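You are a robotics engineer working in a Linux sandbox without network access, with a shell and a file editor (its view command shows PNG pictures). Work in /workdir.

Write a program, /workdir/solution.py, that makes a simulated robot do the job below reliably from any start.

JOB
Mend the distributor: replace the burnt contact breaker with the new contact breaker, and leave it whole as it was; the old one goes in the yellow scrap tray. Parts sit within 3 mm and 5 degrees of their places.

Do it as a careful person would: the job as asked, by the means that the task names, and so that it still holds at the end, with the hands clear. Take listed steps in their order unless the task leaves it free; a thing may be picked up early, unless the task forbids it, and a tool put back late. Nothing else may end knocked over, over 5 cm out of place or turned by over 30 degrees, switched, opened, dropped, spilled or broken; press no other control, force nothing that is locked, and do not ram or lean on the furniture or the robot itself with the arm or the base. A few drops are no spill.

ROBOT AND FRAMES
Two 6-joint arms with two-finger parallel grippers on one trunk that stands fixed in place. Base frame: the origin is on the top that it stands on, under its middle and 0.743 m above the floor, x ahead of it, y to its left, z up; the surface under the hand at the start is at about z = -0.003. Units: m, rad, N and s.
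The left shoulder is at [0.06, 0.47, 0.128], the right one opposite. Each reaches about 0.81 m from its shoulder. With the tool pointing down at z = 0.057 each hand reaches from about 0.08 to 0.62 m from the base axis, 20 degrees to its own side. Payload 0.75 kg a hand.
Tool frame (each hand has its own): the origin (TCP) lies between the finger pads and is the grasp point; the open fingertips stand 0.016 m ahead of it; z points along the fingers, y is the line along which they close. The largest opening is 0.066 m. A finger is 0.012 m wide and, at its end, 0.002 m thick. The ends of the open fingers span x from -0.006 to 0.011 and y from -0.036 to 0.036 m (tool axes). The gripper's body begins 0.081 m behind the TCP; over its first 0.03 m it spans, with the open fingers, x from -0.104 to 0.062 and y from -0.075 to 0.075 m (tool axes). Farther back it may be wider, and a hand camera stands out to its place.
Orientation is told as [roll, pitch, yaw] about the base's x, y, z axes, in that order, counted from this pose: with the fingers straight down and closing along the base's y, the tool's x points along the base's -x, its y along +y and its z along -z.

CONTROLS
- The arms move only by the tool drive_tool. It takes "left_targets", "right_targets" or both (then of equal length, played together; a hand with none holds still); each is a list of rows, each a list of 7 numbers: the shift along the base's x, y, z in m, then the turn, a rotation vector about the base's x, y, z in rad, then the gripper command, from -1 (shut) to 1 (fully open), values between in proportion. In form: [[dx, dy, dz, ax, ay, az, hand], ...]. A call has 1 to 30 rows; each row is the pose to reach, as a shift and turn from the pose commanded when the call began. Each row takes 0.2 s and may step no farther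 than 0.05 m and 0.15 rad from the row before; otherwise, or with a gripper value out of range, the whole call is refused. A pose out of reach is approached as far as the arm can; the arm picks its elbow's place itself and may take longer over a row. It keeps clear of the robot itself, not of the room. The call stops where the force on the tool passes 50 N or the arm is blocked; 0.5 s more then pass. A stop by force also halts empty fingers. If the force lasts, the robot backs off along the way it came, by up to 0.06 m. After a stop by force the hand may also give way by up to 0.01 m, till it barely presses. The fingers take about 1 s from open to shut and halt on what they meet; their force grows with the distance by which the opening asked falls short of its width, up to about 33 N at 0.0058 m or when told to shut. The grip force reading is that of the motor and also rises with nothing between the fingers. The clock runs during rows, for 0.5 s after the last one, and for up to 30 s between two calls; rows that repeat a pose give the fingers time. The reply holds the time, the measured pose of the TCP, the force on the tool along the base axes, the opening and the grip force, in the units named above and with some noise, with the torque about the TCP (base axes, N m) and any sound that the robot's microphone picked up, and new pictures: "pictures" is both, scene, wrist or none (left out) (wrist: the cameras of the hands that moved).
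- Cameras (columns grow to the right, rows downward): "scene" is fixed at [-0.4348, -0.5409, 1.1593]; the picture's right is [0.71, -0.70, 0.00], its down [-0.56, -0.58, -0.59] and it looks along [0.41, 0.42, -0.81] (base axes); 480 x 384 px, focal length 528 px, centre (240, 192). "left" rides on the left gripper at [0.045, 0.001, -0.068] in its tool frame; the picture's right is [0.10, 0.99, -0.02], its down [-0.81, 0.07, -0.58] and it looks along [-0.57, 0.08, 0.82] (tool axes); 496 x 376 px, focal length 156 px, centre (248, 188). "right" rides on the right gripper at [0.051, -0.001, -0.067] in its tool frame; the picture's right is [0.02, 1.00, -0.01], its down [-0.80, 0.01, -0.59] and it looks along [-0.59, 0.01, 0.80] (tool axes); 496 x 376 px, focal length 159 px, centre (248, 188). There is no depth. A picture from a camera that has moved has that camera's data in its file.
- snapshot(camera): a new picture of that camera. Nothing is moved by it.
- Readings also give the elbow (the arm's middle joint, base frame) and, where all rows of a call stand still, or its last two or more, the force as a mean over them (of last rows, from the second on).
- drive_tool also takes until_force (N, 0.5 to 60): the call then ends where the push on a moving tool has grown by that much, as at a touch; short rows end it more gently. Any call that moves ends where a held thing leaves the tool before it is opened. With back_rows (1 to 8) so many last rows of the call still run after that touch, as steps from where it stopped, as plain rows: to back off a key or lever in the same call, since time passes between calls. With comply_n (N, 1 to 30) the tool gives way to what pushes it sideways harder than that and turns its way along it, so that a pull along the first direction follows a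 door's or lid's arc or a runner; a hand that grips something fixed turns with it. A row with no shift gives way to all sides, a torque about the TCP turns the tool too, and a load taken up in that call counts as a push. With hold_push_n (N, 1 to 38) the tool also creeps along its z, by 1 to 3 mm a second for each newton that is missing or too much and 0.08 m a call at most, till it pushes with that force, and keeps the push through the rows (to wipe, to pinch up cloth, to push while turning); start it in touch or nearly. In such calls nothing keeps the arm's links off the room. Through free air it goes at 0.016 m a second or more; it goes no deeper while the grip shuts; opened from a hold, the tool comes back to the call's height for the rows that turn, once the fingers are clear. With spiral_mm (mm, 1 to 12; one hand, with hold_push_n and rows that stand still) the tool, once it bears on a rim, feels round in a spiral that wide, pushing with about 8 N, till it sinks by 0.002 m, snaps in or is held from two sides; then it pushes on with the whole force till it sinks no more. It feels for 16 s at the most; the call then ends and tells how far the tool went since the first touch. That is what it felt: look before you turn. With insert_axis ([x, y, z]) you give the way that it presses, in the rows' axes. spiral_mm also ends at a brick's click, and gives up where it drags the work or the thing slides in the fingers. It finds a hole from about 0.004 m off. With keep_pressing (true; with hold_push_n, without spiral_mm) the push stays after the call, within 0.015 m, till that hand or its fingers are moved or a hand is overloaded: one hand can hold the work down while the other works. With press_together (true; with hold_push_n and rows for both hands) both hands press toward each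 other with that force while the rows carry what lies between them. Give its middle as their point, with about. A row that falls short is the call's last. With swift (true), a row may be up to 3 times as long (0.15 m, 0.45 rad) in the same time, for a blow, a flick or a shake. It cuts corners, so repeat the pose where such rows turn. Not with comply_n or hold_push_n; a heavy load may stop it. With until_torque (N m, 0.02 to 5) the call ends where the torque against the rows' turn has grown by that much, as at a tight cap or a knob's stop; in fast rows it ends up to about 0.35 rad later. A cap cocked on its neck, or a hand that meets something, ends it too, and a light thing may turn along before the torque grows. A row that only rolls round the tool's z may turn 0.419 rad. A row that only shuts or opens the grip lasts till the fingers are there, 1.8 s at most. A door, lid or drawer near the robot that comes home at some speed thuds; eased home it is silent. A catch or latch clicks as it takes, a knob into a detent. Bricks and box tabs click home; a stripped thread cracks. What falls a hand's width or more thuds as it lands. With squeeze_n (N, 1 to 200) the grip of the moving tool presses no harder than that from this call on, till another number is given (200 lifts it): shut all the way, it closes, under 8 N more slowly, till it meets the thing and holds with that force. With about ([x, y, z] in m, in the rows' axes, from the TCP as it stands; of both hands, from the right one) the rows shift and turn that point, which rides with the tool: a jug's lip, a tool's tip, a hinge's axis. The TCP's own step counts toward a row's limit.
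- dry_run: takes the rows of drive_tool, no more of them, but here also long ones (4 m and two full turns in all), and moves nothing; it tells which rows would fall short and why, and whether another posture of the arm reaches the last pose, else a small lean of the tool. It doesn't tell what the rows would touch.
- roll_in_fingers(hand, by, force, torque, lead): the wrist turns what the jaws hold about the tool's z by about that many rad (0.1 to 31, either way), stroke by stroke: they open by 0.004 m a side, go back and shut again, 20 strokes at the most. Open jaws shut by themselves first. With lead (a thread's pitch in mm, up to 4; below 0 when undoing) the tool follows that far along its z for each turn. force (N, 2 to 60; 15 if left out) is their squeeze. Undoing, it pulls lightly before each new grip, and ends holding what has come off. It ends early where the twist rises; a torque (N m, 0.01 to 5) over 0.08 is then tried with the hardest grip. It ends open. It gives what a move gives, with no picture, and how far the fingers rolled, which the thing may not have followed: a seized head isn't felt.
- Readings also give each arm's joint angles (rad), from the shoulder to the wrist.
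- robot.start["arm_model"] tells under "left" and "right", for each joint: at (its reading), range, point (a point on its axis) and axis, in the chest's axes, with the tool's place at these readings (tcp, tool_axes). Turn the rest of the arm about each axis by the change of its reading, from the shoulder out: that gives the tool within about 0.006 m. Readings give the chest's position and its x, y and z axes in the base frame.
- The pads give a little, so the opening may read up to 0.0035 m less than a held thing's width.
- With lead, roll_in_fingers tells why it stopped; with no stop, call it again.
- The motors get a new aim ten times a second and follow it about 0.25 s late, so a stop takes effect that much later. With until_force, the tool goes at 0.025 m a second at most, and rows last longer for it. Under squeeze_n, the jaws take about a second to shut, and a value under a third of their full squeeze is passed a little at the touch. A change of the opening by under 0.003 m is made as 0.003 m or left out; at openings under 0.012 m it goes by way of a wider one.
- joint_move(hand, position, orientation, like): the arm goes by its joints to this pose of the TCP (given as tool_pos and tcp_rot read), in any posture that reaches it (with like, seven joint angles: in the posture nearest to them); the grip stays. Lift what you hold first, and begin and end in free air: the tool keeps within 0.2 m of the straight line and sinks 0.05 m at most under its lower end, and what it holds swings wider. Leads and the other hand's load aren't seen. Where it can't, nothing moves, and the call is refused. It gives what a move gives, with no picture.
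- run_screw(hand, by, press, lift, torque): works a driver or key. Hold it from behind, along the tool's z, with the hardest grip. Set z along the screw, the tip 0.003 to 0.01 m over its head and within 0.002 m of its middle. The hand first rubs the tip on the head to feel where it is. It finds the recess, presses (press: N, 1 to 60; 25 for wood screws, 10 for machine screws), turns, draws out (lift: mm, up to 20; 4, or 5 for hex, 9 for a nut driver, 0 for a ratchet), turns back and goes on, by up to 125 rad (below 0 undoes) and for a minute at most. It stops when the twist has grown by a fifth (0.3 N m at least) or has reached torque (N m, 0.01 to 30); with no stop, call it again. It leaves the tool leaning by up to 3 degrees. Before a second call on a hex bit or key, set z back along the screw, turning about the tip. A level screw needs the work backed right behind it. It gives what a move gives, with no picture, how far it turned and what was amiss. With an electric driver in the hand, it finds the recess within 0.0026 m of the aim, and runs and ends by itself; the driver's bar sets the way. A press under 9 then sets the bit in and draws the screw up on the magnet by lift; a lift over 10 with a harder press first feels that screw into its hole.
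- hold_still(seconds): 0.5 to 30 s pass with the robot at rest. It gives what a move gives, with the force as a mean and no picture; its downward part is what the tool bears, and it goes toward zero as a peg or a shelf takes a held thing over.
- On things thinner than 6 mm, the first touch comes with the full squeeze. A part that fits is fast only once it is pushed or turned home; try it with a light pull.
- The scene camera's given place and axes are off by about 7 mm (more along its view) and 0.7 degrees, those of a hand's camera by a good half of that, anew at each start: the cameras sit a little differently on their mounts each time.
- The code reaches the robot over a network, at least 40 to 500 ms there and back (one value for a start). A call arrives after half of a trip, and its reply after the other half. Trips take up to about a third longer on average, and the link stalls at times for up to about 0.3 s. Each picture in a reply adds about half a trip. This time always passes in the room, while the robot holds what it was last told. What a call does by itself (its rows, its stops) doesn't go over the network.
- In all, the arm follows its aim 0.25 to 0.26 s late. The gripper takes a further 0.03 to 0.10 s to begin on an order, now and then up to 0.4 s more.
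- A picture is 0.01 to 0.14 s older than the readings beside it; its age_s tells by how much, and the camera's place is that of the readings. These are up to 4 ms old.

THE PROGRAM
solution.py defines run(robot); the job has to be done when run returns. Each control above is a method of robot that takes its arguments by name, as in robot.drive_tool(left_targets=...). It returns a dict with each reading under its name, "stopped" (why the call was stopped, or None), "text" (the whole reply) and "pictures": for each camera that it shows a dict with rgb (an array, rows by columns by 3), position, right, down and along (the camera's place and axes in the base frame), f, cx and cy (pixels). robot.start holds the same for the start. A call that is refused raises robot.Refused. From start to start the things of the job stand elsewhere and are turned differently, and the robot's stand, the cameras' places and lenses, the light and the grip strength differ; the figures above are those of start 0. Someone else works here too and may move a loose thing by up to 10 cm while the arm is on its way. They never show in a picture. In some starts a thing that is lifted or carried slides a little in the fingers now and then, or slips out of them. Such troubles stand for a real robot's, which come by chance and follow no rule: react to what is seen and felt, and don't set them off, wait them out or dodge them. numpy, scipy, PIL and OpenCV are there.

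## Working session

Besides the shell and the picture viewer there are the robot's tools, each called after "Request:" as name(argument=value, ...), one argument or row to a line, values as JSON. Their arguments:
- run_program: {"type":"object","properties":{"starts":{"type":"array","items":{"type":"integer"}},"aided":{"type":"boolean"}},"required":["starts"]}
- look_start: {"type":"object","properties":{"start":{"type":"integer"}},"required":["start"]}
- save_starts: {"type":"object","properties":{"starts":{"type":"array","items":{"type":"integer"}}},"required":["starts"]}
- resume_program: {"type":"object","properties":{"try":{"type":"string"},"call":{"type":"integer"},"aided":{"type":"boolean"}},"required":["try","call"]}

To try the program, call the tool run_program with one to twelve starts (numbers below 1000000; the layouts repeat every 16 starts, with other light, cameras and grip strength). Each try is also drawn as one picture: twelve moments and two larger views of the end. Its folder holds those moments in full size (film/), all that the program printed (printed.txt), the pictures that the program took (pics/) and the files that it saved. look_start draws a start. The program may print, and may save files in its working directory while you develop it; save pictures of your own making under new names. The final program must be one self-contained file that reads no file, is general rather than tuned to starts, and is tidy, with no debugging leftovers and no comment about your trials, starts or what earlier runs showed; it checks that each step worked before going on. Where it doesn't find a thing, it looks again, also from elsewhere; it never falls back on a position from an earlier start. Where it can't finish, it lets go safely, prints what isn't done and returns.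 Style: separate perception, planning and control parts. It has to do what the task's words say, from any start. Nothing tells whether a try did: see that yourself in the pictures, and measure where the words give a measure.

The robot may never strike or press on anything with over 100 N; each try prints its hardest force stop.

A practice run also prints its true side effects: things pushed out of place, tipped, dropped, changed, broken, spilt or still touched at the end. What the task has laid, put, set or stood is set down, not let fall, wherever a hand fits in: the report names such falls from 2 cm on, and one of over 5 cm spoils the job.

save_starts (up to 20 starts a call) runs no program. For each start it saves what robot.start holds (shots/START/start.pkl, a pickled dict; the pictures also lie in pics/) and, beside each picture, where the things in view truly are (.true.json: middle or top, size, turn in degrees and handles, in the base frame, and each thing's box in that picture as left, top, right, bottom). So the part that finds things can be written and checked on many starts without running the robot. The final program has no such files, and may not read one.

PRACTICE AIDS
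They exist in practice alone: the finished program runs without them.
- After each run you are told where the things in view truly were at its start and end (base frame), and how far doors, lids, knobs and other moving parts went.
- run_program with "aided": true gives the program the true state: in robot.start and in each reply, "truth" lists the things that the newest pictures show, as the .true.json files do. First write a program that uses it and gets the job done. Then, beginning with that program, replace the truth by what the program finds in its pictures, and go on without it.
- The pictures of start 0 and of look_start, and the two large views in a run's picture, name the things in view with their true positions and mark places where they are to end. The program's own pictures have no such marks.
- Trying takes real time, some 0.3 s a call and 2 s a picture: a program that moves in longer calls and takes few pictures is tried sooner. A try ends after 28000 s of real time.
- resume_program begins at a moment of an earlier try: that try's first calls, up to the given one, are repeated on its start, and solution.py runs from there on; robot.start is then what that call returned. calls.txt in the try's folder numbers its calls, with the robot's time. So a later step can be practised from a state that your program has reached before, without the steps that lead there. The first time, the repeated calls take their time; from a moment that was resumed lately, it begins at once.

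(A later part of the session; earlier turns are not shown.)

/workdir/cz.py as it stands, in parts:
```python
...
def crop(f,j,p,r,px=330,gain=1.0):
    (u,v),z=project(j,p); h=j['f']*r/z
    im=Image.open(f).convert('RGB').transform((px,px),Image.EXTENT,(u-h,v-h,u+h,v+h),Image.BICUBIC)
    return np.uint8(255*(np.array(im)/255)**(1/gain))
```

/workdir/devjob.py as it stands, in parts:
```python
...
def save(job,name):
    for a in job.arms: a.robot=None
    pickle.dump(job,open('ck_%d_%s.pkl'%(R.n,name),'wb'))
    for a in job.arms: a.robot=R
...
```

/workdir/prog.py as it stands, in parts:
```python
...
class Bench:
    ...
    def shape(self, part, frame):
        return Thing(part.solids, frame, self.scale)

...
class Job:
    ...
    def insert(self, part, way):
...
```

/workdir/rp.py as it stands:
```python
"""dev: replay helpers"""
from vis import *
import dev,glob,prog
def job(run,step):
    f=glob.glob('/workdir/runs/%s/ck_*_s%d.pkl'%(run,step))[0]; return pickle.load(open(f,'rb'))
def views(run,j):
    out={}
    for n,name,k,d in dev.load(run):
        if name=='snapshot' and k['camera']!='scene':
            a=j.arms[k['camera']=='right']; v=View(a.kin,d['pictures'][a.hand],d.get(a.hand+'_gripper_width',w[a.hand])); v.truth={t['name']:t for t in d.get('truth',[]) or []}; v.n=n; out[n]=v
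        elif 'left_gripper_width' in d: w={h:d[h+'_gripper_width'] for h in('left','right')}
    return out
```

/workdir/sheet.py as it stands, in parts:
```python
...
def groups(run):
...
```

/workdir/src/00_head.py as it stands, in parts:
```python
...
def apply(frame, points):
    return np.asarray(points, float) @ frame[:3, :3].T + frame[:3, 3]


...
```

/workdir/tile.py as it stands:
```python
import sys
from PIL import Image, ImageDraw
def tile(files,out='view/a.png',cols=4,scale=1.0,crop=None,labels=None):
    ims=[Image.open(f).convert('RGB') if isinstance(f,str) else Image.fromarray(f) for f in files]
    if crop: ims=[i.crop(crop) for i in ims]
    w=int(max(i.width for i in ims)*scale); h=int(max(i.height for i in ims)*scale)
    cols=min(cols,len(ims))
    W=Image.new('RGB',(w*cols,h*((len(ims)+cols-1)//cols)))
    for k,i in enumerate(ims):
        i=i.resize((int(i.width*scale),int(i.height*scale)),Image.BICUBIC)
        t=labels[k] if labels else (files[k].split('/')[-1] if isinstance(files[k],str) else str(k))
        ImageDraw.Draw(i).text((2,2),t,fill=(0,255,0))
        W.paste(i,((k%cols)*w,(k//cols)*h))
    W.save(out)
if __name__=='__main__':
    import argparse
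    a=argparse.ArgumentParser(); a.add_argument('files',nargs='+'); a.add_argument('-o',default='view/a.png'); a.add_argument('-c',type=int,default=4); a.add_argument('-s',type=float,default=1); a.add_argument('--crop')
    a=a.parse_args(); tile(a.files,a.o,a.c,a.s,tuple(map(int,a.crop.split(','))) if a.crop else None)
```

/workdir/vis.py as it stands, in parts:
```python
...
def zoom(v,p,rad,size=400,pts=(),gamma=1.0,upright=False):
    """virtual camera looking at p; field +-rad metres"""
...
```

```bash
cd /workdir && ./lg 040_start231 360 830 | cut -c1-230
```

```text
#374   measure burnt breaker True [ 126.09 -108.76   -0.69] yaw 178.8 tilt 0.2 TRUE [ 129.00 -109.00   -1.00] yaw 180.0 tilt 0
#374 ===== 5 fit the new breaker t=594
#378    grip 66.0 -> 65.9 {}
#379   choose_grip new breaker L w 25.4 [170.23 109.97  15.09] yaw 165 lean 10 cpu 0.6
#390   measure new breaker True [172.20 107.93  -5.59] yaw -116.3 tilt 0.0 TRUE [171.00 110.00  -6.00] yaw -116.0 tilt 0
#390   choose_grip new breaker L w 25.4 [170.82 109.10  14.57] yaw 164 lean 10 cpu 0.6
#391    grip 35.2 -> 34.9 {}
#399   has_moved new breaker True TRUE [178.00  22.00  -6.00] yaw -115.0 tilt 0
#399 !!!! new breaker: it has been moved; trying again
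#402    grip 66.0 -> 65.9 {}
#403   choose_grip new breaker L w 25.4 [170.82 109.10  14.57] yaw 164 lean 10 cpu 0.6
#414   measure new breaker False [172.20 107.93  -5.59] yaw -116.3 tilt 0.0 TRUE [178.00  22.00  -6.00] yaw -115.0 tilt 0
#414 !!!! new breaker: the new breaker is not where it should be; trying again
#463   suspects new breaker 24 views [[180, 28, -4], [128, -94, -4], [166, 156, -4], [132, 26, -4], [134, 72, -4]] TRUE [178.00  22.00  -6.00] yaw -115.0 tilt 0
#477   measure new breaker True [178.03  19.81  -5.37] yaw -116.2 tilt 0.0 TRUE [178.00  22.00  -6.00] yaw -115.0 tilt 0
#481   choose_grip new breaker L w 10.2 [170.33   2.90  11.43] yaw -106 lean 30 cpu 3.1
#491   measure new breaker True [178.00  19.87  -5.94] yaw -115.2 tilt 0.0 TRUE [178.00  22.00  -6.00] yaw -115.0 tilt 0
#491   choose_grip new breaker L w 10.2 [170.60   2.83  10.86] yaw -105 lean 30 cpu 2.9
#492    grip 18.9 -> 19.2 {}
#502 !!!! new breaker: the hand did not get on its line; trying again
#505    grip 66.0 -> 65.9 {}
#506   choose_grip new breaker R w 10.2 [172.14   8.51  14.26] yaw 75 lean 30 cpu 2.7
#515   measure new breaker True [177.26  20.94  -5.32] yaw -116.3 tilt 0.0 TRUE [178.00  22.00  -6.00] yaw -115.0 tilt 0
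#515   choose_grip new breaker L w 10.2 [169.53   4.04  11.48] yaw -106 lean 30 cpu 3.9
#518    grip 18.9 -> 18.7 {}
#539    grip 0.0 -> 9.0 {'squeeze_n': 200}
#549   in hand: moved [ 4.44 -2.16  2.20] [ 3.47 10.06 -3.90] score 1.79 [177.33  24.94  12.47] yaw -110.7 tilt 10.4 TRUE [177.00  24.00  12.00] yaw -113.0 tilt 0 w 9.0
   #550 t=975.9 drive_tool: heard: thud | stopped in row 7 (left hand): the held thing left the tool; the commanded pose is now the measured one
#550 !!!! new breaker: the grip has given way; trying again
#551    grip 18.9 -> 19.0 {}
#553    grip 66.0 -> 65.6 {}
#601   suspects new breaker 24 views [[97, 56, 93], [210, 214, -4], [128, -94, -4], [136, 168, -4], [132, 26, -4], [134, 74, -4]] TRUE [177.00  24.00  12.00] yaw -113.0 tilt 0
#610   fallen new breaker 4 views [107.82  66.86  94.34] yaw 93.7 tilt 92.9 c [106.94  58.30  93.54] score 1.15 cpu 55
#610   measure new breaker False [96.56 56.14 92.79] yaw -110.9 tilt 0.0 TRUE [177.00  24.00  12.00] yaw -113.0 tilt 0
#626   fallen new breaker 4 views [210.99 223.70  12.11] yaw -53.5 tilt 178.3 c [211.53 223.34   3.48] score 2.11 cpu 63
#626   measure new breaker True [210.99 223.70  12.11] yaw -53.5 tilt 178.3 TRUE [177.00  24.00  12.00] yaw -113.0 tilt 0
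#643   fallen new breaker 4 views [211.11 223.78  12.09] yaw -53.1 tilt 178.5 c [211.62 223.40   3.47] score 2.16 cpu 54
#643   measure new breaker True [211.11 223.78  12.09] yaw -53.1 tilt 178.5 TRUE [177.00  24.00  12.00] yaw -113.0 tilt 0
#643   choose_grip new breaker L w 10.2 [203.95 228.25  13.33] yaw -53 lean 16 cpu 2.1
#644    grip 20.0 -> 20.3 {}
#661    grip 0.0 -> 9.0 {'squeeze_n': 200}
#670   in hand: moved [-0.16 -1.76 -0.89] [ 0.50 -1.07  4.89] score 1.57 [209.49 221.72  30.05] yaw -58.3 tilt 164.3 TRUE [209.00 225.00  12.00] yaw 122.0 tilt 163 w 9.0
#678   in hand: moved [ 1.79  0.16 -1.80] [-0.42 -4.53  0.25] score 1.71 [ 54.84 181.66  31.38] yaw -90.0 tilt 175.5 TRUE [ 52.00 179.00  12.00] yaw 91.0 tilt 177 w 9.0
#680   in hand: moved [-0.15 -0.06  0.09] [-0.04  0.08 -0.71] score 1.65 [ 55.97 181.25  30.74] yaw -119.2 tilt 180.0 TRUE [ 53.00 179.00  12.00] yaw 61.0 tilt 178 w 9.0
#686    creep l -> False dir [-0.01 -0.02 -1.00] miss [-0.29 -0.91 12.24] [-0.20  0.00 -0.05] 27.3/3 20.8/4 17.4/3 14.4/4 13.6/12 12.2/19
#688    grip 20.0 -> 19.8 {}
#702    grip 66.0 -> 65.6 {}
#714   fallen new breaker 4 views [ 54.98 179.54  -5.66] yaw 59.2 tilt 0.0 c [ 54.60 178.90   2.96] score 2.07 cpu 41
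#714   measure new breaker True [ 54.98 179.54  -5.66] yaw 59.2 tilt 0.0 TRUE [ 52.00 178.00  -6.00] yaw 60.0 tilt 180
#714   choose_grip new breaker L w 25.4 [ 51.67 180.63  14.05] yaw 149 lean 0 cpu 0.2
#715    grip 35.2 -> 35.5 {}
#732    grip 0.0 -> 26.9 {'squeeze_n': 200}
#740   in hand: moved [ 0.31 -0.15  0.00] [-0.08 -0.10  0.61] score 1.44 [ 55.19 179.11  11.53] yaw 59.2 tilt 0.1 TRUE [ 52.00 178.00  12.00] yaw 61.0 tilt 180 w 26.9
#745   in hand: moved [-0.34  0.08 -0.07] [-0.02  0.14 -0.11] score 1.36 [ 71.60  56.79 128.66] yaw -90.7 tilt 0.4 TRUE [ 70.00  57.00 129.00] yaw -89.0 tilt 180 w 26.9
#783   in hand: moved [0.13 0.07 0.11] [ -0.36   0.80 -10.95] score 1.18 [ 81.87  56.27 105.79] yaw -80.2 tilt 0.8 TRUE [ 81.00  57.00 106.00] yaw -78.0 tilt 180 w 26.6
#784 !!!! new breaker: it has slid in the fingers; trying again
#785   in hand: moved [-0.06 -0.03  0.04] [-0.01  0.09 -0.68] score 1.28 [ 79.69  56.95 114.00] yaw -79.5 tilt 1.2 TRUE [ 79.00  58.00 114.00] yaw -78.0 tilt 179 w 26.6
#794   in hand: moved [ 0.02  0.08 -0.03] [-0.03  0.07 -0.29] score 1.38 [ 68.19  54.95 130.66] yaw -91.2 tilt 0.4 TRUE [ 67.00  55.00 130.00] yaw -90.0 tilt 179 w 26.6
#811   in hand: moved [0.00 0.02 0.03] [-0.00  0.06 -0.29] score 1.30 [ 82.00  55.54 105.10] yaw -90.7 tilt 0.1 TRUE [ 81.00  56.00 105.00] yaw -90.0 tilt 179 w 26.6
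#818    creep l -> False dir [-0.03  0.03 -1.00] miss [ 0.12 -0.25  2.11] [-0.20 -0.03  0.15] 14.4/2 11.1/4 7.7/3 4.7/4 2.5/9 2.4/11 2.1/15
#819    press l clicked False 0.0/7/1 side [0.00 0.00]
#820    grip 35.2 -> 35.5 {}
```

```bash
cd /workdir; cat > t81.py <<'E'
from rp import *
j=job('040_start231',5)
V=views('040_start231',j)
b=j.bench
print([n for n in V if 374<n<840])
import PIL.Image as I
rows=[]
for (a,c),p in (((379,391),[172.2,107.9,3]),((615,644),[211.6,223.4,3.5]),((702,715),[54.6,178.9,3])):
    ims=[zoom(V[n],np.array(p)*MM,0.022,320,[],0.8,True) for n in V if a<=n<c][:5]
    rows.append(np.hstack(ims+[0*ims[0]]*(5-len(ims))))
ims=[zoom(V[n],apply(V[n].tool,PAD_POINT),0.022,320,[],0.8,False) for n in (549,670,680,740,811)]
rows.append(np.hstack(ims))
I.fromarray(np.vstack(rows)).save('view/a.png')
E
python t81.py; cat src/30_fit.py
```

```text
[379, 382, 386, 390, 399, 403, 406, 410, 414, 416, 418, 420, 422, 424, 426, 428, 430, 432, 434, 436, 438, 441, 443, 445, 447, 449, 451, 453, 455, 457, 459, 461, 463, 466, 468, 473, 477, 481, 483, 487, 491, 495, 506, 509, 512, 515, 522, 529, 549, 554, 556, 558, 560, 562, 564, 566, 568, 570, 572, 574, 576, 579, 581, 583, 585, 587, 589, 591, 593, 595, 597, 599, 601, 604, 606, 608, 610, 613, 616, 620, 624, 626, 629, 632, 636, 640, 643, 648, 654, 670, 676, 678, 680, 703, 706, 709, 711, 714, 719, 725, 740, 745, 783, 785, 794, 811, 839]
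# ======================================================================================
# Perception: fitting shapes to pictures
# ======================================================================================

FAINT_EDGE = 5.0  # colour change a pixel at which an edge counts half


def edge_normals(view, points, directions):
    """Pixels of edge points, the edges' normals there, and how long a piece each stands for."""
    pixels = view.project(points)
    along = view.project(points + MM * directions) - pixels
    return pixels, unit(along)[:, ::-1] * [1, -1], np.minimum(np.linalg.norm(along, axis=1) / 1.5, 1)


def edge_profiles(view, pixels, normals, offsets):
    """Contrast across each edge, at these offsets along its normal."""
    spots = pixels[:, None] + np.r_[offsets[0] - 0.5, offsets, offsets[-1] + 0.5][:, None] * normals[:, None]
    along = (normals[:, ::-1] * [0.7, -0.7])[:, None]
    colours = (view.colours(spots - along) + view.colours(spots + along)) / 2
    return np.linalg.norm(colours[:, 2:] - colours[:, :-2], axis=2)


def nearest_edges(view, pixels, normals, reach):
    """Distance to the likeliest edge along each normal, and how far it can be trusted."""
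    offsets = np.arange(-np.ceil(2 * reach + 2), np.ceil(2 * reach + 2) + 0.1, 0.5)
    contrast = edge_profiles(view, pixels, normals, offsets)
    before, here, after = contrast[:, :-2], contrast[:, 1:-1], contrast[:, 2:]
    place = offsets[1:-1] + 0.25 * (after - before) / np.maximum(2 * here - before - after, 1e-6)
    trust = ((here >= before) & (here > after)) * here ** 2 / (here ** 2 + FAINT_EDGE ** 2)
    trust = trust * (0.5 + 0.5 * here / (here + 5 * FAINT_EDGE)) / (1 + (place / reach) ** 2) ** 2
    trust *= (here / (ndimage.maximum_filter1d(here, 13, axis=1) + 1e-6)) ** 2  # halos of sharpened edges
    best = np.arange(len(pixels)), trust.argmax(1)
    return np.clip(place[best], offsets[0], offsets[-1]), trust[best]


def edge_sensitivity(view, points, normals):
    """Pixels by which each point moves along its normal for a metre along each base axis."""
    local = (points - view.eye) @ view.camera[:3, :3]
    in_camera = np.c_[normals, -np.sum(normals * local[:, :2], 1) / local[:, 2]]
    return in_camera * view.focal / local[:, 2:] @ view.camera[:3, :3].T


def fit_edges(thing, views, spread, others=(), reaches=(2, 1.5, 1, 1, 1), axes=np.eye(3)):
    """Move a thing until its edges lie on those of the pictures.

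    `spread` tells how far it may be off: shift and turn along `axes`, and relative size.
    Returns the thing and the share of its edges that were found.
    """
    prior, axes = thing, block_diag(axes, axes, 1)
    stiffness = axes @ np.diag(np.maximum(spread, 1e-7) ** -2.0) @ axes.T
    found = 0.0
    for reach in reaches:
        hessian = stiffness.copy()
        pull = stiffness @ np.r_[difference(prior.frame, thing.frame), np.log(prior.scale / thing.scale)]
        found, expected = 0.0, 1e-6
        for view in views:
            points, directions = thing.visible_edges(view, [*others, *view.hand])
            if len(points) == 0:
                continue
            pixels, normals, lengths = edge_normals(view, points, directions)
            offsets, trust = nearest_edges(view, pixels, normals, reach)
            by_shift, lever = edge_sensitivity(view, points, normals), points - thing.position
            rows = np.c_[by_shift, np.cross(lever, by_shift), np.sum(lever * by_shift, 1)]
            weighted = rows.T * trust * lengths / reach ** 2
            hessian, pull = hessian + weighted @ rows, pull + weighted @ offsets
            found, expected = found + trust @ lengths, expected + lengths.sum()
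        step = np.linalg.solve(hessian, pull)
        thing = Thing(thing.solids, displaced(thing.frame, step), thing.scale * np.exp(step[6]))
        found /= expected
    return thing, found


def leeway(side, height, lean, turn, size=0.0):
    """Spread for `fit_edges`, from millimetres and degrees."""
    return np.array([side * MM, side * MM, height * MM, lean * DEG, lean * DEG, turn * DEG, size])


def log_colours(colours):
    return np.log(np.maximum(colours, 0) + 8)


def paint_scores(colours, backdrop):
    """How well colours suit each of the paints, from -1 to 1, against a backdrop's colour."""
    logs = log_colours(colours)
    red, yellow = logs[..., 0] - logs[..., 1], logs[..., 1] - logs[..., 2]
    lighter = logs.mean(-1) - log_colours(backdrop).mean()
    is_red = (red - 0.33) / 0.15
    is_yellow = (yellow - 0.3 - 3 * np.maximum(red - 0.3, 0)) / 0.15
    plain = 1 - np.maximum(is_red, is_yellow)
    return np.tanh(np.stack([np.minimum(is_red, 2 - is_yellow), is_yellow, np.minimum((-lighter - 0.4) / 0.3, plain),
                             np.minimum((lighter - 0.2) / 0.2, plain), np.minimum(0.3, plain)], -1))


def look_up(image, pixels):
    pixels = pixels.astype(np.float32)
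    return cv2.remap(image, pixels[..., 0], pixels[..., 1], cv2.INTER_LINEAR, borderMode=cv2.BORDER_REPLICATE)


class Matcher:
    """Rates poses of a thing near one place by the paints and edges that the views show."""

    EDGE_WEIGHT = 4.0

    def __init__(self, near, views, others=(), paint_weight=1.0):
        self.views, self.others, self.paint_weight = views, list(others), paint_weight
        self.paints = [self._paint_map(view, *near.ball) for view in views]
        self.edges = [view.edge_field for view in views]

    @staticmethod
    def _paint_map(view, centre, radius):
        rows, columns = np.indices(view.hand_mask.shape)
        column, row = view.project(centre)
        away = np.hypot(rows - row, columns - column) / view.focal * np.linalg.norm(centre - view.eye) / radius
        around = (away > 0.8) & (away < 2.2) & ~view.hand_mask
        scores = paint_scores(view.smooth, np.median(view.smooth[around if around.any() else ~around], 0))
        scores[view.hand_mask, PAINTS.index("black")] = 0.5
        return scores.astype(np.float32)

    def tally(self, thing, shifts, with_edges=True):
        """Agreement of the paints for each shift of the thing, their area, and the same for the edges."""
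        paint, edge = np.zeros((2, len(shifts)))
        area = length = 1e-6
        for view, paint_map, edge_map in zip(self.views, self.paints, self.edges):
            points, paints = thing.visible_surface(view, [*self.others, *view.hand])
            if len(points) == 0:
                continue
            scores = view.sample(paint_map, points, shifts)[:, np.arange(len(points)), paints]
            weights = np.bincount(paints)[paints] ** -0.5  # a small patch of another paint tells much
            paint, area = paint + scores @ weights, area + weights.sum()
            points, directions = thing.visible_edges(view, [*self.others, *view.hand]) if with_edges else ((), ())
            if len(points):
                _, normals, lengths = edge_normals(view, points, directions)
                weights = lengths[:, None] * normals[:, [0, 0, 1]] * normals[:, [0, 1, 1]] * [1, 2, 1]
                field = view.sample(edge_map, points, shifts).reshape(len(shifts), -1)
                edge, length = edge + field @ np.float32(weights.ravel()), length + lengths.sum()
        return paint, area, edge, length

    def rate(self, thing, shifts, with_edges=True):
        paint, area, edge, length = self.tally(thing, shifts, with_edges)
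        return self.paint_weight * paint / area + self.EDGE_WEIGHT * edge / length

    def score(self, thing):
        return self.rate(thing, np.zeros((1, 3)))[0]

    def best(self, things, shifts, count=1, with_edges=True):
        """The likeliest of these poses, each under its best shift."""
        ranked, batches = [], np.array_split(shifts, 1 + len(shifts) // 3000)
        for thing in things:
            scores = np.concatenate([self.rate(thing, batch, with_edges) for batch in batches])
            ranked.append((scores.max(), thing.at(shifted(thing.frame, shifts[scores.argmax()]))))
        return [thing for _, thing in sorted(ranked, key=lambda entry: -entry[0])[:count]]


class TumbleMatcher(Matcher):
    """Rates poses by how much they explain that the other things do not, so that very different ones compare."""

    CHANCE = 0.2, 0.15  # agreement of paints and of edges that tells nothing

    def __init__(self, near, views, others, floor, blur):
        super().__init__(near, views, others)
        self.floor = floor
        _, self.area, _, self.length = Matcher(near, views).tally(near, np.zeros((1, 3)))
        for index, view in enumerate(views):
            known = np.zeros(view.hand_mask.shape, bool)
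            for thing in others:
                points, _ = thing.visible_edges(view, others)
                known[tuple(view.project(points).round().astype(int).T[::-1])] = True
            known = ndimage.binary_dilation(known, np.ones((3, 3)))
            edges = view.edge_field * np.float32(np.where(known, 0.3, 1))[..., None]
            width = blur * view.focal / np.linalg.norm(near.centre - view.eye)
            self.edges[index] = cv2.GaussianBlur(edges, (0, 0), max(width, 0.1))
            for paint, scores in zip(PAINTS, np.moveaxis(self.paints[index], 2, 0)):
                alike = view.mask([Thing([s for s in t.solids if s.paint == paint], t.frame, t.scale) for t in others])
                scores[alike] = np.minimum(scores[alike], 2 * self.CHANCE[0])

    def rate(self, thing, shifts, with_edges=True):
        paint, area, edge, length = self.tally(thing, shifts, with_edges)
        sunk = np.maximum(self.floor - 3 * MM - thing.lowest - shifts[:, 2], 0)
        return ((paint - self.CHANCE[0] * area) / self.area - 0.05 * sunk / MM
                + self.EDGE_WEIGHT * (edge - self.CHANCE[1] * length) / self.length)


def lattice(step, *spans):
    """Shifts on a grid that reaches by the `spans` vectors to either side."""
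    counts = [int(np.ceil(np.linalg.norm(span) / step)) for span in spans]
    return np.array(list(itertools.product(*(np.linspace(-1, 1, 2 * n + 1) for n in counts)))) @ np.array(spans)


def level_lattice(step, span):
    return lattice(step, [span, 0, 0], [0, span, 0])


def angles(step, span):
    """Angles to either side of zero, or all round if `span` is a half turn."""
    count = int(np.ceil(span / step - 1e-6))
    return np.linspace(-span, span, 2 * count + 1)[int(span >= np.pi):]
```

View /workdir/view/a.png

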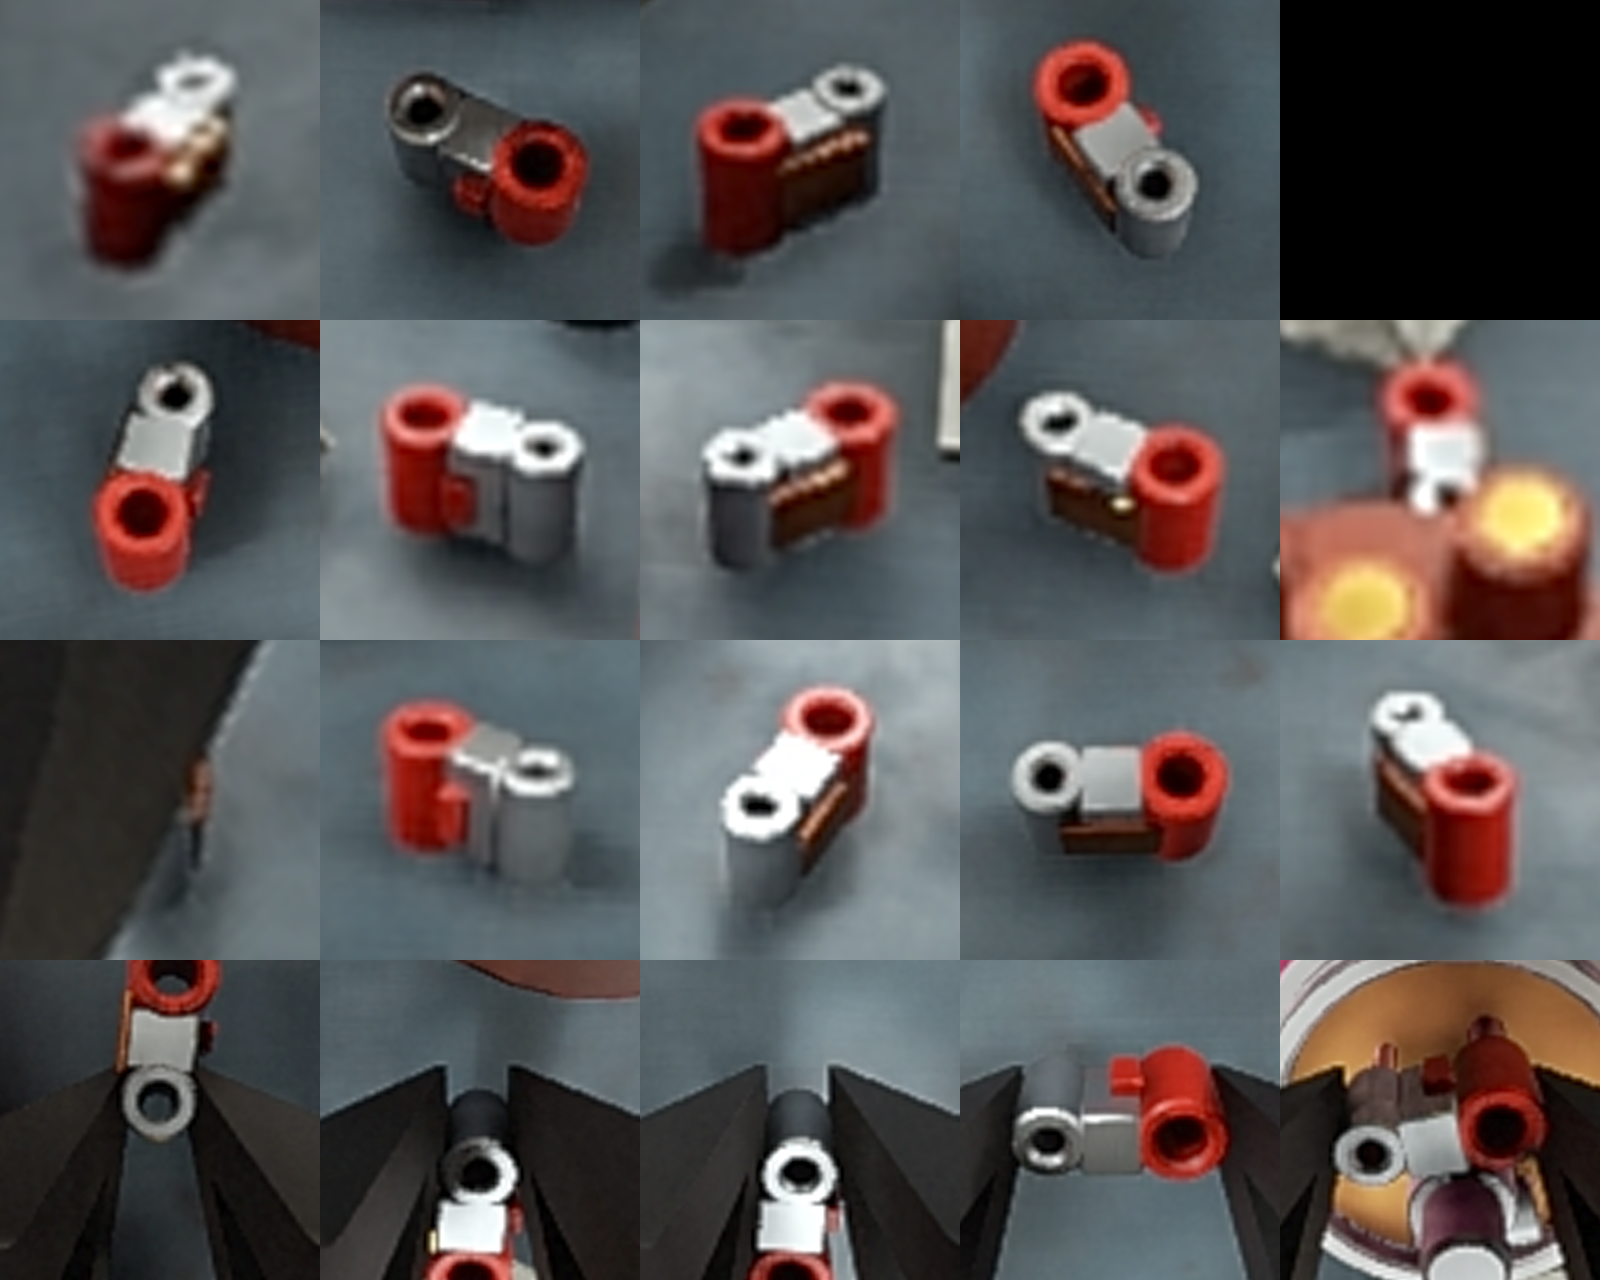

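```bash
cd /workdir && ls -la runs/0{26,29,30,31,34,36,40}_*/log.pk | awk '{printf "%s %d; ", $9, $5/1e6}'; echo; cat t55.py; ls -la insp.pkl; grep -H "fallen new breaker" runs/*/out.txt | awk '{ if ($(NF-2)>1.3) print }' | cut -c1-170
```

```text
runs/031_start102/log.pk 24; runs/040_start204/log.pk 75; runs/040_start228/log.pk 74; runs/040_start229/log.pk 92; runs/040_start230/log.pk 76; runs/040_start231/log.pk 126; 
from vis import *
import sys,time
rng=np.random.default_rng(0)
def mk(c):
    run,step,name,fr,body,scale,leaf,mf,tr,P,vs=c
    b=Bench.__new__(Bench); b.parts=b.cap,b.rotor,b.shield,b.burnt,b.breaker,b.tray=parts_list(); b.untouched=[]; b.set_distributor(Thing(CAP,body,scale)); b.leaflet=leaf; b.mounts=robot_mounts(mf); b.tray.thing=tr
    for p in b.parts[:5]: f,p.seated,p.seat=P[p.name]; p.thing=b.shape(p,f)
    p=next(p for p in b.parts if p.name==name); p.thing=b.shape(p,fr); return b,p,vs
def go(b,p,g,vs,tag,true=None):
    t0=time.time(); p.thing=g; o=b.things(p); f,sc=b._fit_fallen(p,vs); ev=TumbleMatcher(g,vs,o,b.floor,0).score(f); sc=Matcher(f,vs,o).score(f)
    print(tag,p.name,'%.0fs score %.2f ev %.2f tilt %.0f gap %.0f'%(time.time()-t0,sc,ev,tilt(f.frame)/DEG,min(x.gap(f.outline) for x in b.things(p,False))/MM),'' if true is None else 'off %.1f'%(np.linalg.norm(f.position-true.position)/MM),flush=True)
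if __name__=='__main__':
  for c in pickle.load(open('insp.pkl','rb')):
    if c[0].split('start')[1] not in sys.argv[2:] or str(c[1]) not in sys.argv[1]: continue
    b,p,vs=mk(c); true=p.thing; step=c[1]; top=lambda q:b.shape(q,pose([*b.body.position[:2],q.seat[2,3]],rot_z(rng.uniform(0,7))))
    go(b,p,top(p) if step<5 else b.standing(p,true.position+rng.uniform(-.012,.012,3),rng.uniform(0,7)),vs,'%s %d TRUE'%c[:2],true); p.thing=true
    if step>1:
        q=b.parts[step-2] if step<5 else {5:b.burnt,6:b.rotor,7:b.shield,8:b.breaker}[step]
        go(b,q,top(q) if step<5 else b.standing(q,true.position+(true.ball[1]+.01)*level(rng.uniform(0,7))),vs,'%s %d null'%c[:2])
runs/029_start16/out.txt:#918   fallen new breaker 4 views [  -1.89 -131.88   -5.01] yaw -169.4 tilt 0.0 c [  -1.20 -131.75    3.10] score 2.12 cpu 44
runs/029_start16/out.txt:#926   fallen new breaker 4 views [  -1.92 -131.91   -4.98] yaw -169.0 tilt 0.0 c [  -1.24 -131.78    3.12] score 2.19 cpu 46
runs/030_start19/out.txt:#598   fallen new breaker 4 views [106.22 -28.29  95.73] yaw -89.6 tilt 1.4 c [106.22 -27.35 104.33] score 1.91 cpu 42
runs/030_start25/out.txt:#586   fallen new breaker 4 views [152.31 187.50  -4.31] yaw -145.4 tilt 0.0 c [152.89 187.90   3.91] score 2.38 cpu 41
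runs/030_start25/out.txt:#597   fallen new breaker 4 views [152.25 187.74  -4.13] yaw -145.3 tilt 0.0 c [152.83 188.14   4.10] score 2.42 cpu 41
runs/036_start121/out.txt:#621   fallen new breaker 4 views [126.13 176.38   1.73] yaw 79.4 tilt 90.8 c [127.70 184.44   1.72] score 2.00 cpu 47
runs/036_start121/out.txt:#637   fallen new breaker 4 views [126.29 176.62   1.89] yaw 76.8 tilt 90.3 c [127.73 184.72   1.97] score 2.17 cpu 46
runs/036_start121/out.txt:#716   fallen new breaker 4 views [ 76.53 180.01   1.38] yaw -132.0 tilt 94.8 c [ 69.28 183.81   0.71] score 1.92 cpu 41
runs/036_start128/out.txt:#519   fallen new breaker 4 views [54.18 51.18 -3.52] yaw -99.4 tilt 0.0 c [54.29 51.87  4.60] score 2.00 cpu 52
runs/036_start128/out.txt:#535   fallen new breaker 4 views [54.17 50.96 -3.25] yaw -99.8 tilt 0.0 c [54.29 51.64  4.86] score 1.96 cpu 51
runs/036_start129/out.txt:#593   fallen new breaker 4 views [  37.36 -119.68   11.12] yaw -13.0 tilt 179.8 c [  38.11 -119.82    2.33] score 2.21 cpu 45
runs/036_start129/out.txt:#601   fallen new breaker 4 views [  37.35 -119.99   11.25] yaw -12.4 tilt 178.8 c [  38.01 -119.98    2.45] score 2.37 cpu 46
runs/036_start129/out.txt:#662   fallen new breaker 4 views [  99.61 -158.26   11.50] yaw 0.2 tilt 179.1 c [ 100.22 -158.24    2.69] score 2.25 cpu 42
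runs/036_start129/out.txt:#729   fallen new breaker 4 views [ 106.62 -157.42   -0.94] yaw -130.4 tilt 88.9 c [  98.97 -161.81   -0.71] score 2.06 cpu 39
runs/036_start132/out.txt:#484   fallen new breaker 4 views [104.52 252.85  20.12] yaw 161.9 tilt 177.8 c [103.65 253.44  10.80] score 1.93 cpu 48
runs/036_start132/out.txt:#500   fallen new breaker 4 views [104.56 253.32  19.93] yaw 163.5 tilt 178.4 c [103.84 253.81  10.59] score 2.12 cpu 49
runs/036_start132/out.txt:#577   fallen new breaker 4 views [ 96.34 170.90  20.29] yaw 90.4 tilt 179.0 c [ 96.18 171.75  10.95] score 2.18 cpu 45
runs/036_start132/out.txt:#656   fallen new breaker 4 views [ 54.83 156.91   6.64] yaw 10.3 tilt 89.2 c [ 64.15 155.94   6.82] score 2.10 cpu 40
runs/036_start132/out.txt:#790   fallen new breaker 4 views [118.42 184.02   1.56] yaw 63.7 tilt 0.0 c [118.07 183.30  10.90] score 2.24 cpu 39
runs/036_start132/out.txt:#806   fallen new breaker 4 views [118.50 184.19   1.47] yaw 63.6 tilt 0.0 c [118.15 183.48  10.82] score 2.30 cpu 38
runs/040_start231/out.txt:#626   fallen new breaker 4 views [210.99 223.70  12.11] yaw -53.5 tilt 178.3 c [211.53 223.34   3.48] score 2.11 cpu 63
runs/040_start231/out.txt:#643   fallen new breaker 4 views [211.11 223.78  12.09] yaw -53.1 tilt 178.5 c [211.62 223.40   3.47] score 2.16 cpu 54
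runs/040_start231/out.txt:#714   fallen new breaker 4 views [ 54.98 179.54  -5.66] yaw 59.2 tilt 0.0 c [ 54.60 178.90   2.96] score 2.07 cpu 41ls: cannot access 'runs/026_*/log.pk': No such file or directory
ls: cannot access 'runs/029_*/log.pk': No such file or directory
ls: cannot access 'runs/030_*/log.pk': No such file or directory
ls: cannot access 'runs/034_*/log.pk': No such file or directory
ls: cannot access 'runs/036_*/log.pk': No such file or directory
ls: cannot access 'insp.pkl': No such file or directory
```

```bash
cd /workdir && ls runs/036_start132/pics | sed -n '1,4p;200,206p'; cat runs/036_start132/pics/$(ls runs/036_start132/pics | grep -v true | grep json | sed -n 60p); echo; cat runs/036_start132/pics/$(ls runs/036_start132/pics | grep true | sed -n 60p) | head -c 700; echo; ls runs/036_start132/*.pkl; cat pl.py; cat t75.py | head -30; sed -n '/^class Camera/,$p' src/10_model.py
```

```text
runs/036_start132/ck_64_s1.pkl
"""list the pictures of a self-contained run: number, call, time, tool position"""
import sys,glob,json,os,numpy as np
def pics(run):
    calls=[l.split() for l in open('/workdir/runs/%s/calls.txt'%run)]
    snaps=[(int(c[0]),float(c[1])) for c in calls if c[3]=='snapshot']
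    files=[f for f in sorted(glob.glob('/workdir/runs/%s/pics/*.json'%run)) if not os.path.basename(f).startswith('000')]
    files.sort(key=lambda f:int(os.path.basename(f).split('_')[0]))
    return [(f[:-5]+'.png',n,t,json.load(open(f))) for f,(n,t) in zip(files,snaps)]
def project(j,p):
    d=np.subtract(p,j['position']); z=d@j['along']; return np.array([j['cx']+j['f']*(d@j['right'])/z,j['cy']+j['f']*(d@j['down'])/z]),z
if __name__=='__main__':
    print(' | '.join('%s #%d t%.0f %s'%(os.path.basename(f)[:6],n,t,','.join('%.0f'%(1000*x) for x in j['position'])) for f,n,t,j in pics(sys.argv[1]) if int(sys.argv[2])<=n<=int(sys.argv[3])))
import time,sys,re
from rp import *
from fake import FJob
import prog
def rebuild(run):
    j0=job(run,1); b=j0.bench
    for p,q in zip(b.parts,parts_list()): p.holds=q.holds
    j=FJob(j0.arms,b); j.log=[]
    for name,st in j.steps()[1:5]: st()
    print(''.join(j.log)); j.log=[]
    return j,b
if __name__=='__main__':
  for run,pos,c,sg in (('036_start129',[106.62,-157.42,-0.94],[98.97,-161.81,-0.71],1),('036_start121',[76.53,180.01,1.38],[69.28,183.81,0.71],1)):
    j,b=rebuild(run); part=b.breaker; pl=j.planner
    for sg in (1,-1):
        z=unit(np.subtract(c,pos)); x=sg*unit(np.cross(z,UP)); R=np.c_[x,np.cross(z,x),z]
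        part.thing=b.shape(part,pose(np.array(pos)*MM,R)); part.fallen=True
        print(run,sg,desc(part.thing),part.thing.centre/MM,'lowest',(part.thing.lowest-b.floor)/MM)
        for st in Stage:
            pl.places_tried=0; t=time.time()
            o=list(pl.options(part,part.thing.frame,False,st)); r=pl.pick(part,part.thing.frame,False,st)
            print('  ',st.name,len(o),r and (r[1].hold.width,slant(r[2].end)/DEG),pl.places_tried,'%.0fs'%(time.time()-t))ls: cannot access 'runs/036_start132/pics': No such file or directory
ls: cannot access 'runs/036_start132/pics': No such file or directory
cat: runs/036_start132/pics/: No such file or directory
ls: cannot access 'runs/036_start132/pics': No such file or directory
cat: runs/036_start132/pics/: No such file or directory
```

```bash
cd /workdir && for d in runs/*/; do [ -d $d/pics ] && echo -n "$(basename $d):$(ls $d/pics/*.png | wc -l):$(ls $d/ck_*.pkl 2>/dev/null | wc -l) "; done; echo; ls -la *.pkl surv 2>/dev/null | head -20; grep -n "class Camera" -A95 src/*.py | cut -d- -f3- | head -110
```

```text
037_start0:3:0 038_start200:122:0 038_start201:121:0 038_start202:160:0 038_start203:119:0 038_start204:264:0 038_start205:153:0 038_start206:173:0 038_start207:133:0 038_start208:120:0 038_start209:149:0 038_start210:118:0 038_start211:162:0 040_start204:131:10 040_start228:129:10 040_start229:160:10 040_start230:135:6 040_start231:220:10 
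-rw-r--r-- 1 agent agent  5867861 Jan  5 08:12 benches.pkl
-rw-r--r-- 1 agent agent     2878 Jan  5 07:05 caps.pkl
-rw-r--r-- 1 agent agent   172859 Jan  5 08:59 guard.pkl
-rw-r--r-- 1 agent agent  2469423 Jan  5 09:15 jl.pkl
-rw-r--r-- 1 agent agent    40614 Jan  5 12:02 kins.pkl
-rw-r--r-- 1 agent agent  1992407 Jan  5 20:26 own.pkl
-rw-r--r-- 1 agent agent 23257228 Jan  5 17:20 rotorhand.pkl
-rw-r--r-- 1 agent agent 22482491 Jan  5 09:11 v3.pkl

surv:
total 446864
drwxr-xr-x  2 agent agent     4096 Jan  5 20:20 .
drwxr-xr-x 11 agent agent     4096 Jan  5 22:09 ..
-rw-r--r--  1 agent agent 16893785 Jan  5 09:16 0.pkl
-rw-r--r--  1 agent agent 16893957 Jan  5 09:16 1.pkl
-rw-r--r--  1 agent agent 16894620 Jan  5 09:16 12.pkl
-rw-r--r--  1 agent agent 16894409 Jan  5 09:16 2.pkl
-rw-r--r--  1 agent agent 16892704 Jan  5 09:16 3.pkl
-rw-r--r--  1 agent agent 19240520 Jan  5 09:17 32.pkl
-rw-r--r--  1 agent agent 19237211 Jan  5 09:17 33.pkl
src/20_calib.py:5:class Camera:
    """A hand's camera at certain joint readings; what the hand holds is given in the tool's axes."""

    def __init__(self, kin, read_joints, opening, load=None):
        self.kin, self.read_joints, self.opening, self.load = kin, read_joints, opening, load
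        self.focal, self.centre, self.size = kin.lens
        self.locate()

    def locate(self):
        """Take the camera's and the tool's pose from the present calibration."""
        self.camera = self.kin.camera(self.read_joints)
        self.tool = self.kin.tool(self.read_joints + self.kin.offsets)
        self.eye = self.camera[:3, 3]
        self.hand = [thing.at(self.tool @ thing.frame) for thing in (fingers(self.opening), self.load) if thing]

    def project(self, points):
        local = (np.asarray(points) - self.eye) @ self.camera[:3, :3]
        return local[..., :2] / np.maximum(local[..., 2:], 1e-3) * self.focal + self.centre

    def contains(self, points, border=4):
        pixels = self.project(points)
        ahead = (np.asarray(points) - self.eye) @ self.camera[:3, 2] > 0.01
        return ahead & np.all((pixels > border) & (pixels < self.size - 1 - border), -1)

    def sees(self, points, things):
        """Which points lie in the picture and behind none of the things."""
        shown = self.contains(points)
        for thing in things:
            centre, radius = thing.ball
            rays = points - self.eye
            share = np.clip(rays @ (centre - self.eye) / np.sum(rays ** 2, 1), 0, 1)
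            near = shown & (np.linalg.norm(self.eye + share[:, None] * rays - centre, axis=1) < radius)
            if near.any():
                shown[near] = thing.entries(self.eye, points[near]).min(0) > 1
        return shown


class View(Camera):
    """A picture of a hand's camera."""

    def __init__(self, kin, picture, opening, load=None):
        super().__init__(kin, kin.joints(read_camera(picture) @ inverse(kin.nominal_mount)), opening, load)
        self.rgb = np.ascontiguousarray(picture["rgb"], dtype=np.uint8)

    def mask(self, things):
        """Pixels in which these things show."""
        mask = np.zeros(self.rgb.shape[:2], np.uint8)
        for thing in things:
            for solid in thing.solids:
                points = thing.to_world(solid.samples[:, :3])
                points = points[(points - self.eye) @ self.camera[:3, 2] > 0.005]
                if len(points):
                    cv2.fillConvexPoly(mask, cv2.convexHull(np.int32(self.project(points).round())), 1)
        return mask > 0

    def sample(self, image, points, shifts):
        """Values of an image of this view where the points show, a row for each shift of them."""
        local, moved = np.float32((points - self.eye) @ self.camera[:3, :3]), np.float32(shifts @ self.camera[:3, :3])
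        x, y, z = local.T[:, None] + moved.T[..., None]
        zoom, (column, row) = np.float32(self.focal) / np.maximum(z, 1e-3), np.float32(self.centre)
        return cv2.remap(image, x * zoom + column, y * zoom + row, cv2.INTER_LINEAR, borderMode=cv2.BORDER_REPLICATE)

    def colours(self, pixels):
        """Interpolated colours at an array of rows by columns of pixel positions."""
        pixels = pixels.astype(np.float32)
        return cv2.remap(self.smooth, pixels[..., 0], pixels[..., 1], cv2.INTER_CUBIC,
                         borderMode=cv2.BORDER_REPLICATE)

    @property
    @functools.lru_cache(8)
    def smooth(self):
        return cv2.GaussianBlur(self.rgb.astype(np.float32), (0, 0), 0.6)

    def hand_mask(self):
        return self.mask(self.hand)

    @property
    @functools.lru_cache(8)
    def edge_field(self):
        """Products xx, xy and yy of the unit normals of the picture's clear edges."""
        dx, dy = (cv2.Sobel(self.smooth, -1, *order, scale=1 / 8) for order in ((1, 0), (0, 1)))
        field = np.stack([(dx * dx).sum(2), (dx * dy).sum(2), (dy * dy).sum(2)], -1)
        power = field[..., 0] + field[..., 2]
        return cv2.GaussianBlur(field / (ndimage.maximum_filter(power, 5) + FAINT_EDGE ** 2)[..., None], (0, 0), 0.5)


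class Calibrator:
    """Bundle adjustment of encoder offsets and camera mounts on natural features."""

    PRIOR = np.r_[np.array([0.7, 0.7, 0.7, 2.5, 2.5, 2.5]) * DEG, [4 * MM] * 3, [0.4 * DEG] * 3]
    JITTER = np.r_[[0.15 * MM] * 3, [0.02 * DEG] * 3]
    PIXEL_NOISE = 0.3

    def __init__(self, kinematics):
        self.kinematics = list(kinematics)
```

```bash
cd /workdir && cat sheet.py cz.py; python pl.py 038_start204 0 2000 | tr '|' '\n' | sed -n '175,225p' | tr '\n' '|'
```

```text
"""before/after views of the distributor's insides, from a self-contained run's own pictures"""
from cz import *
import cv2
CAPS={8:(.13,.079,.128),9:(.112,.074,.125),10:(.116,.023,.126),11:(.121,.077,.124),12:(.083,.066,.122),13:(.143,.07,.122),14:(.123,.04,.125),15:(.1,.064,.129),0:(.114,.064,.123),1:(.148,.026,.132),2:(.137,.081,.132),3:(.12,-.028,.134)}
for k in range(4,8): CAPS[k]=[t['centre'] for t in json.load(open('/workdir/shots/%d/pics/000_scene.true.json'%k))['things'] if t['name']=='distributor cap'][0]
def groups(run):
    c=np.array(CAPS[int(run.split('start')[1])%16]); G=[]; last=None
    for x in pics(run):
        p=np.array(x[3]['position'])
        if x[1]<=64 or np.hypot(*(p-c)[:2])>.18 or not .17<p[2]<.30: last=None; continue
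        if last is not None and x[1]-last[1]<=9 and np.linalg.norm(p-last[3]['position'])>.04: G[-1].append(x)
        else: G.append([x])
        last=x
    return c,[g[:3] for g in G if 3<=len(g)<=5]
def top(x,c,z,px):
    f,n,t,j=x; g=np.linspace(.052,-.052,px); P=np.stack(np.broadcast_arrays(c[0]+g[:,None],c[1]+g[None],z),-1)
    d=P-j['position']; w=d@j['along']; u=j['cx']+j['f']*(d@j['right'])/w; v=j['cy']+j['f']*(d@j['down'])/w
    return cv2.remap(np.array(Image.open(f).convert('RGB')),np.float32(u),np.float32(v),cv2.INTER_CUBIC)
if __name__=='__main__':
    I=[];L=[];N=10;px=150
    for s in sys.argv[2:]:
        c,G=groups('%s_start%s'%(sys.argv[1],s)); G=G if len(G)<=N else G[:4]+G[4-N:]
        for g in G:
            x=min(g,key=lambda x:np.hypot(*(np.array(x[3]['position'])-c)[:2])); I.append(top(x,c,c[2]-.015,px)); L.append('%s #%d'%(s,x[1]))
        I+=[np.zeros((px,px,3),np.uint8)]*(N-len(G)); L+=['']*(N-len(G))
    tile(I,cols=N,labels=L)
from pl import *
from PIL import Image
from tile import tile
def crop(f,j,p,r,px=330,gain=1.0):
    (u,v),z=project(j,p); h=j['f']*r/z
    im=Image.open(f).convert('RGB').transform((px,px),Image.EXTENT,(u-h,v-h,u+h,v+h),Image.BICUBIC)
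    return np.uint8(255*(np.array(im)/255)**(1/gain))
 1105_r #1042 t1850 201,-162,308 | 1107_r #1044 t1854 126,-111,300 | 1109_r #1046 t1859 60,-54,293 | 1111_r #1048 t1862 100,-48,301 | 1113_r #1050 t1866 28,-205,313 | 1115_r #1052 t1869 61,-264,274 | 1117_r #1054 t1872 58,-311,374 | 1120_l #1057 t1877 136,328,363 | 1122_l #1059 t1880 111,198,385 | 1124_l #1061 t1883 165,114,392 | 1126_l #1063 t1886 88,142,325 | 1128_l #1065 t1889 120,195,333 | 1130_l #1067 t1893 199,168,308 | 1133_l #1069 t1897 118,113,301 | 1135_l #1071 t1901 55,46,293 | 1137_l #1073 t1905 105,42,303 | 1139_l #1075 t1909 23,198,312 | 1141_l #1077 t1912 53,263,275 | 1143_l #1079 t1914 51,306,373 | 1145_l #1081 t1919 4,15,220 | 1147_l #1083 t1923 0,109,218 | 1149_l #1085 t1927 84,218,221 | 1151_l #1087 t1931 180,66,224 | 1155_r #1091 t1977 62,-42,150 | 1158_r #1094 t1982 41,-172,129 | 1160_r #1096 t1987 196,-82,128 | 1162_r #1098 t1991 244,39,149 | 1166_r #1101 t2025 238,-117,110 | 1169_r #1104 t2030 135,-86,113 | 1172_r #1107 t2035 35,-177,114 | 1175_r #1110 t2042 79,0,110 | 1180_l #1115 t2087 69,3,108 | 1190_l #1125 t2097 72,4,95 | 1208_l #1143 t2116 72,4,97 | 1218_l #1152 t2130 2,56,214 | 1246_l #1180 t2159 17,56,188 | 1275_l #1209 t2198 13,59,205 | 1277_l #1211 t2203 116,146,206 | 1281_l #1215 t2212 118,-19,207 | 1284_l #1218 t2222 54,366,204 | 1286_l #1220 t2228 -65,177,116 | 1288_l #1222 t2234 15,280,116 | 1290_l #1224 t2240 100,179,119 | 1293_l #1226 t2246 14,275,114 | 1299_l #1232 t2252 14,276,103 | 1317_l #1250 t2271 14,276,103 | 1320_l #1253 t2276 76,114,220 | 1342_l #1275 t2299 76,115,189 | 1364_l #1297 t2326 37,33,207 | 1366_l #1299 t2332 80,118,210 | 1370_l #1303 t2340 166,18,213 |
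```

```bash
cd /workdir && cat > bsheet.py <<'E'
"""the new breaker in its seat: the three views after fitting, for self-contained runs"""
from sheet import *
def redness(im):
    im=im.astype(float)+8; h=im.shape[0]; y,x=np.indices(im.shape[:2])/h-.5
    return ((np.log(im[...,0]/im[...,1])>.7)&(np.hypot(x,y)<.3)).mean()
def inner(x,c,px):
    f,n,t,j=x; return crop(f,j,[c[0]-.012,c[1],c[2]-.028],.032,px,1.2)
I=[];L=[]
for s in sys.argv[2:]:
    s,_,n=s.partition(':')
    c,G=groups('%s_start%s'%(sys.argv[1],s))
    g=min(G,key=lambda g:abs(g[1][1]-int(n)))
    for x in g: I.append(inner(x,c,250)); L.append('%s #%d'%(s,x[1]))
tile(I,cols=6,labels=L)
E
python - <<'E'
import sys; sys.path.insert(0,'/workdir')
from sheet import *
for s in range(200,206): print(s,[g[1][1] for g in groups('038_start%d'%s)[1]])
E
```

```text
200 [69, 148, 218, 281, 462, 541, 622, 729]
201 [68, 150, 218, 285, 508, 584, 676, 781]
202 [69, 149, 215, 286, 461, 551, 564, 664, 738, 845]
203 [69, 149, 221, 283, 444, 522, 616, 721]
204 [68, 150, 217, 285, 553, 1083, 1211, 1299, 1470, 1503, 1608]
205 [70, 151, 215, 285, 525, 607, 711, 811]
```

```bash
cd /workdir && python bsheet.py 038 200:462 201:508 202:461 203:444 204:1211 205:525 206:657 207:450 208:441 209:477 210:448 211:455
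```

```text
(no output)
```

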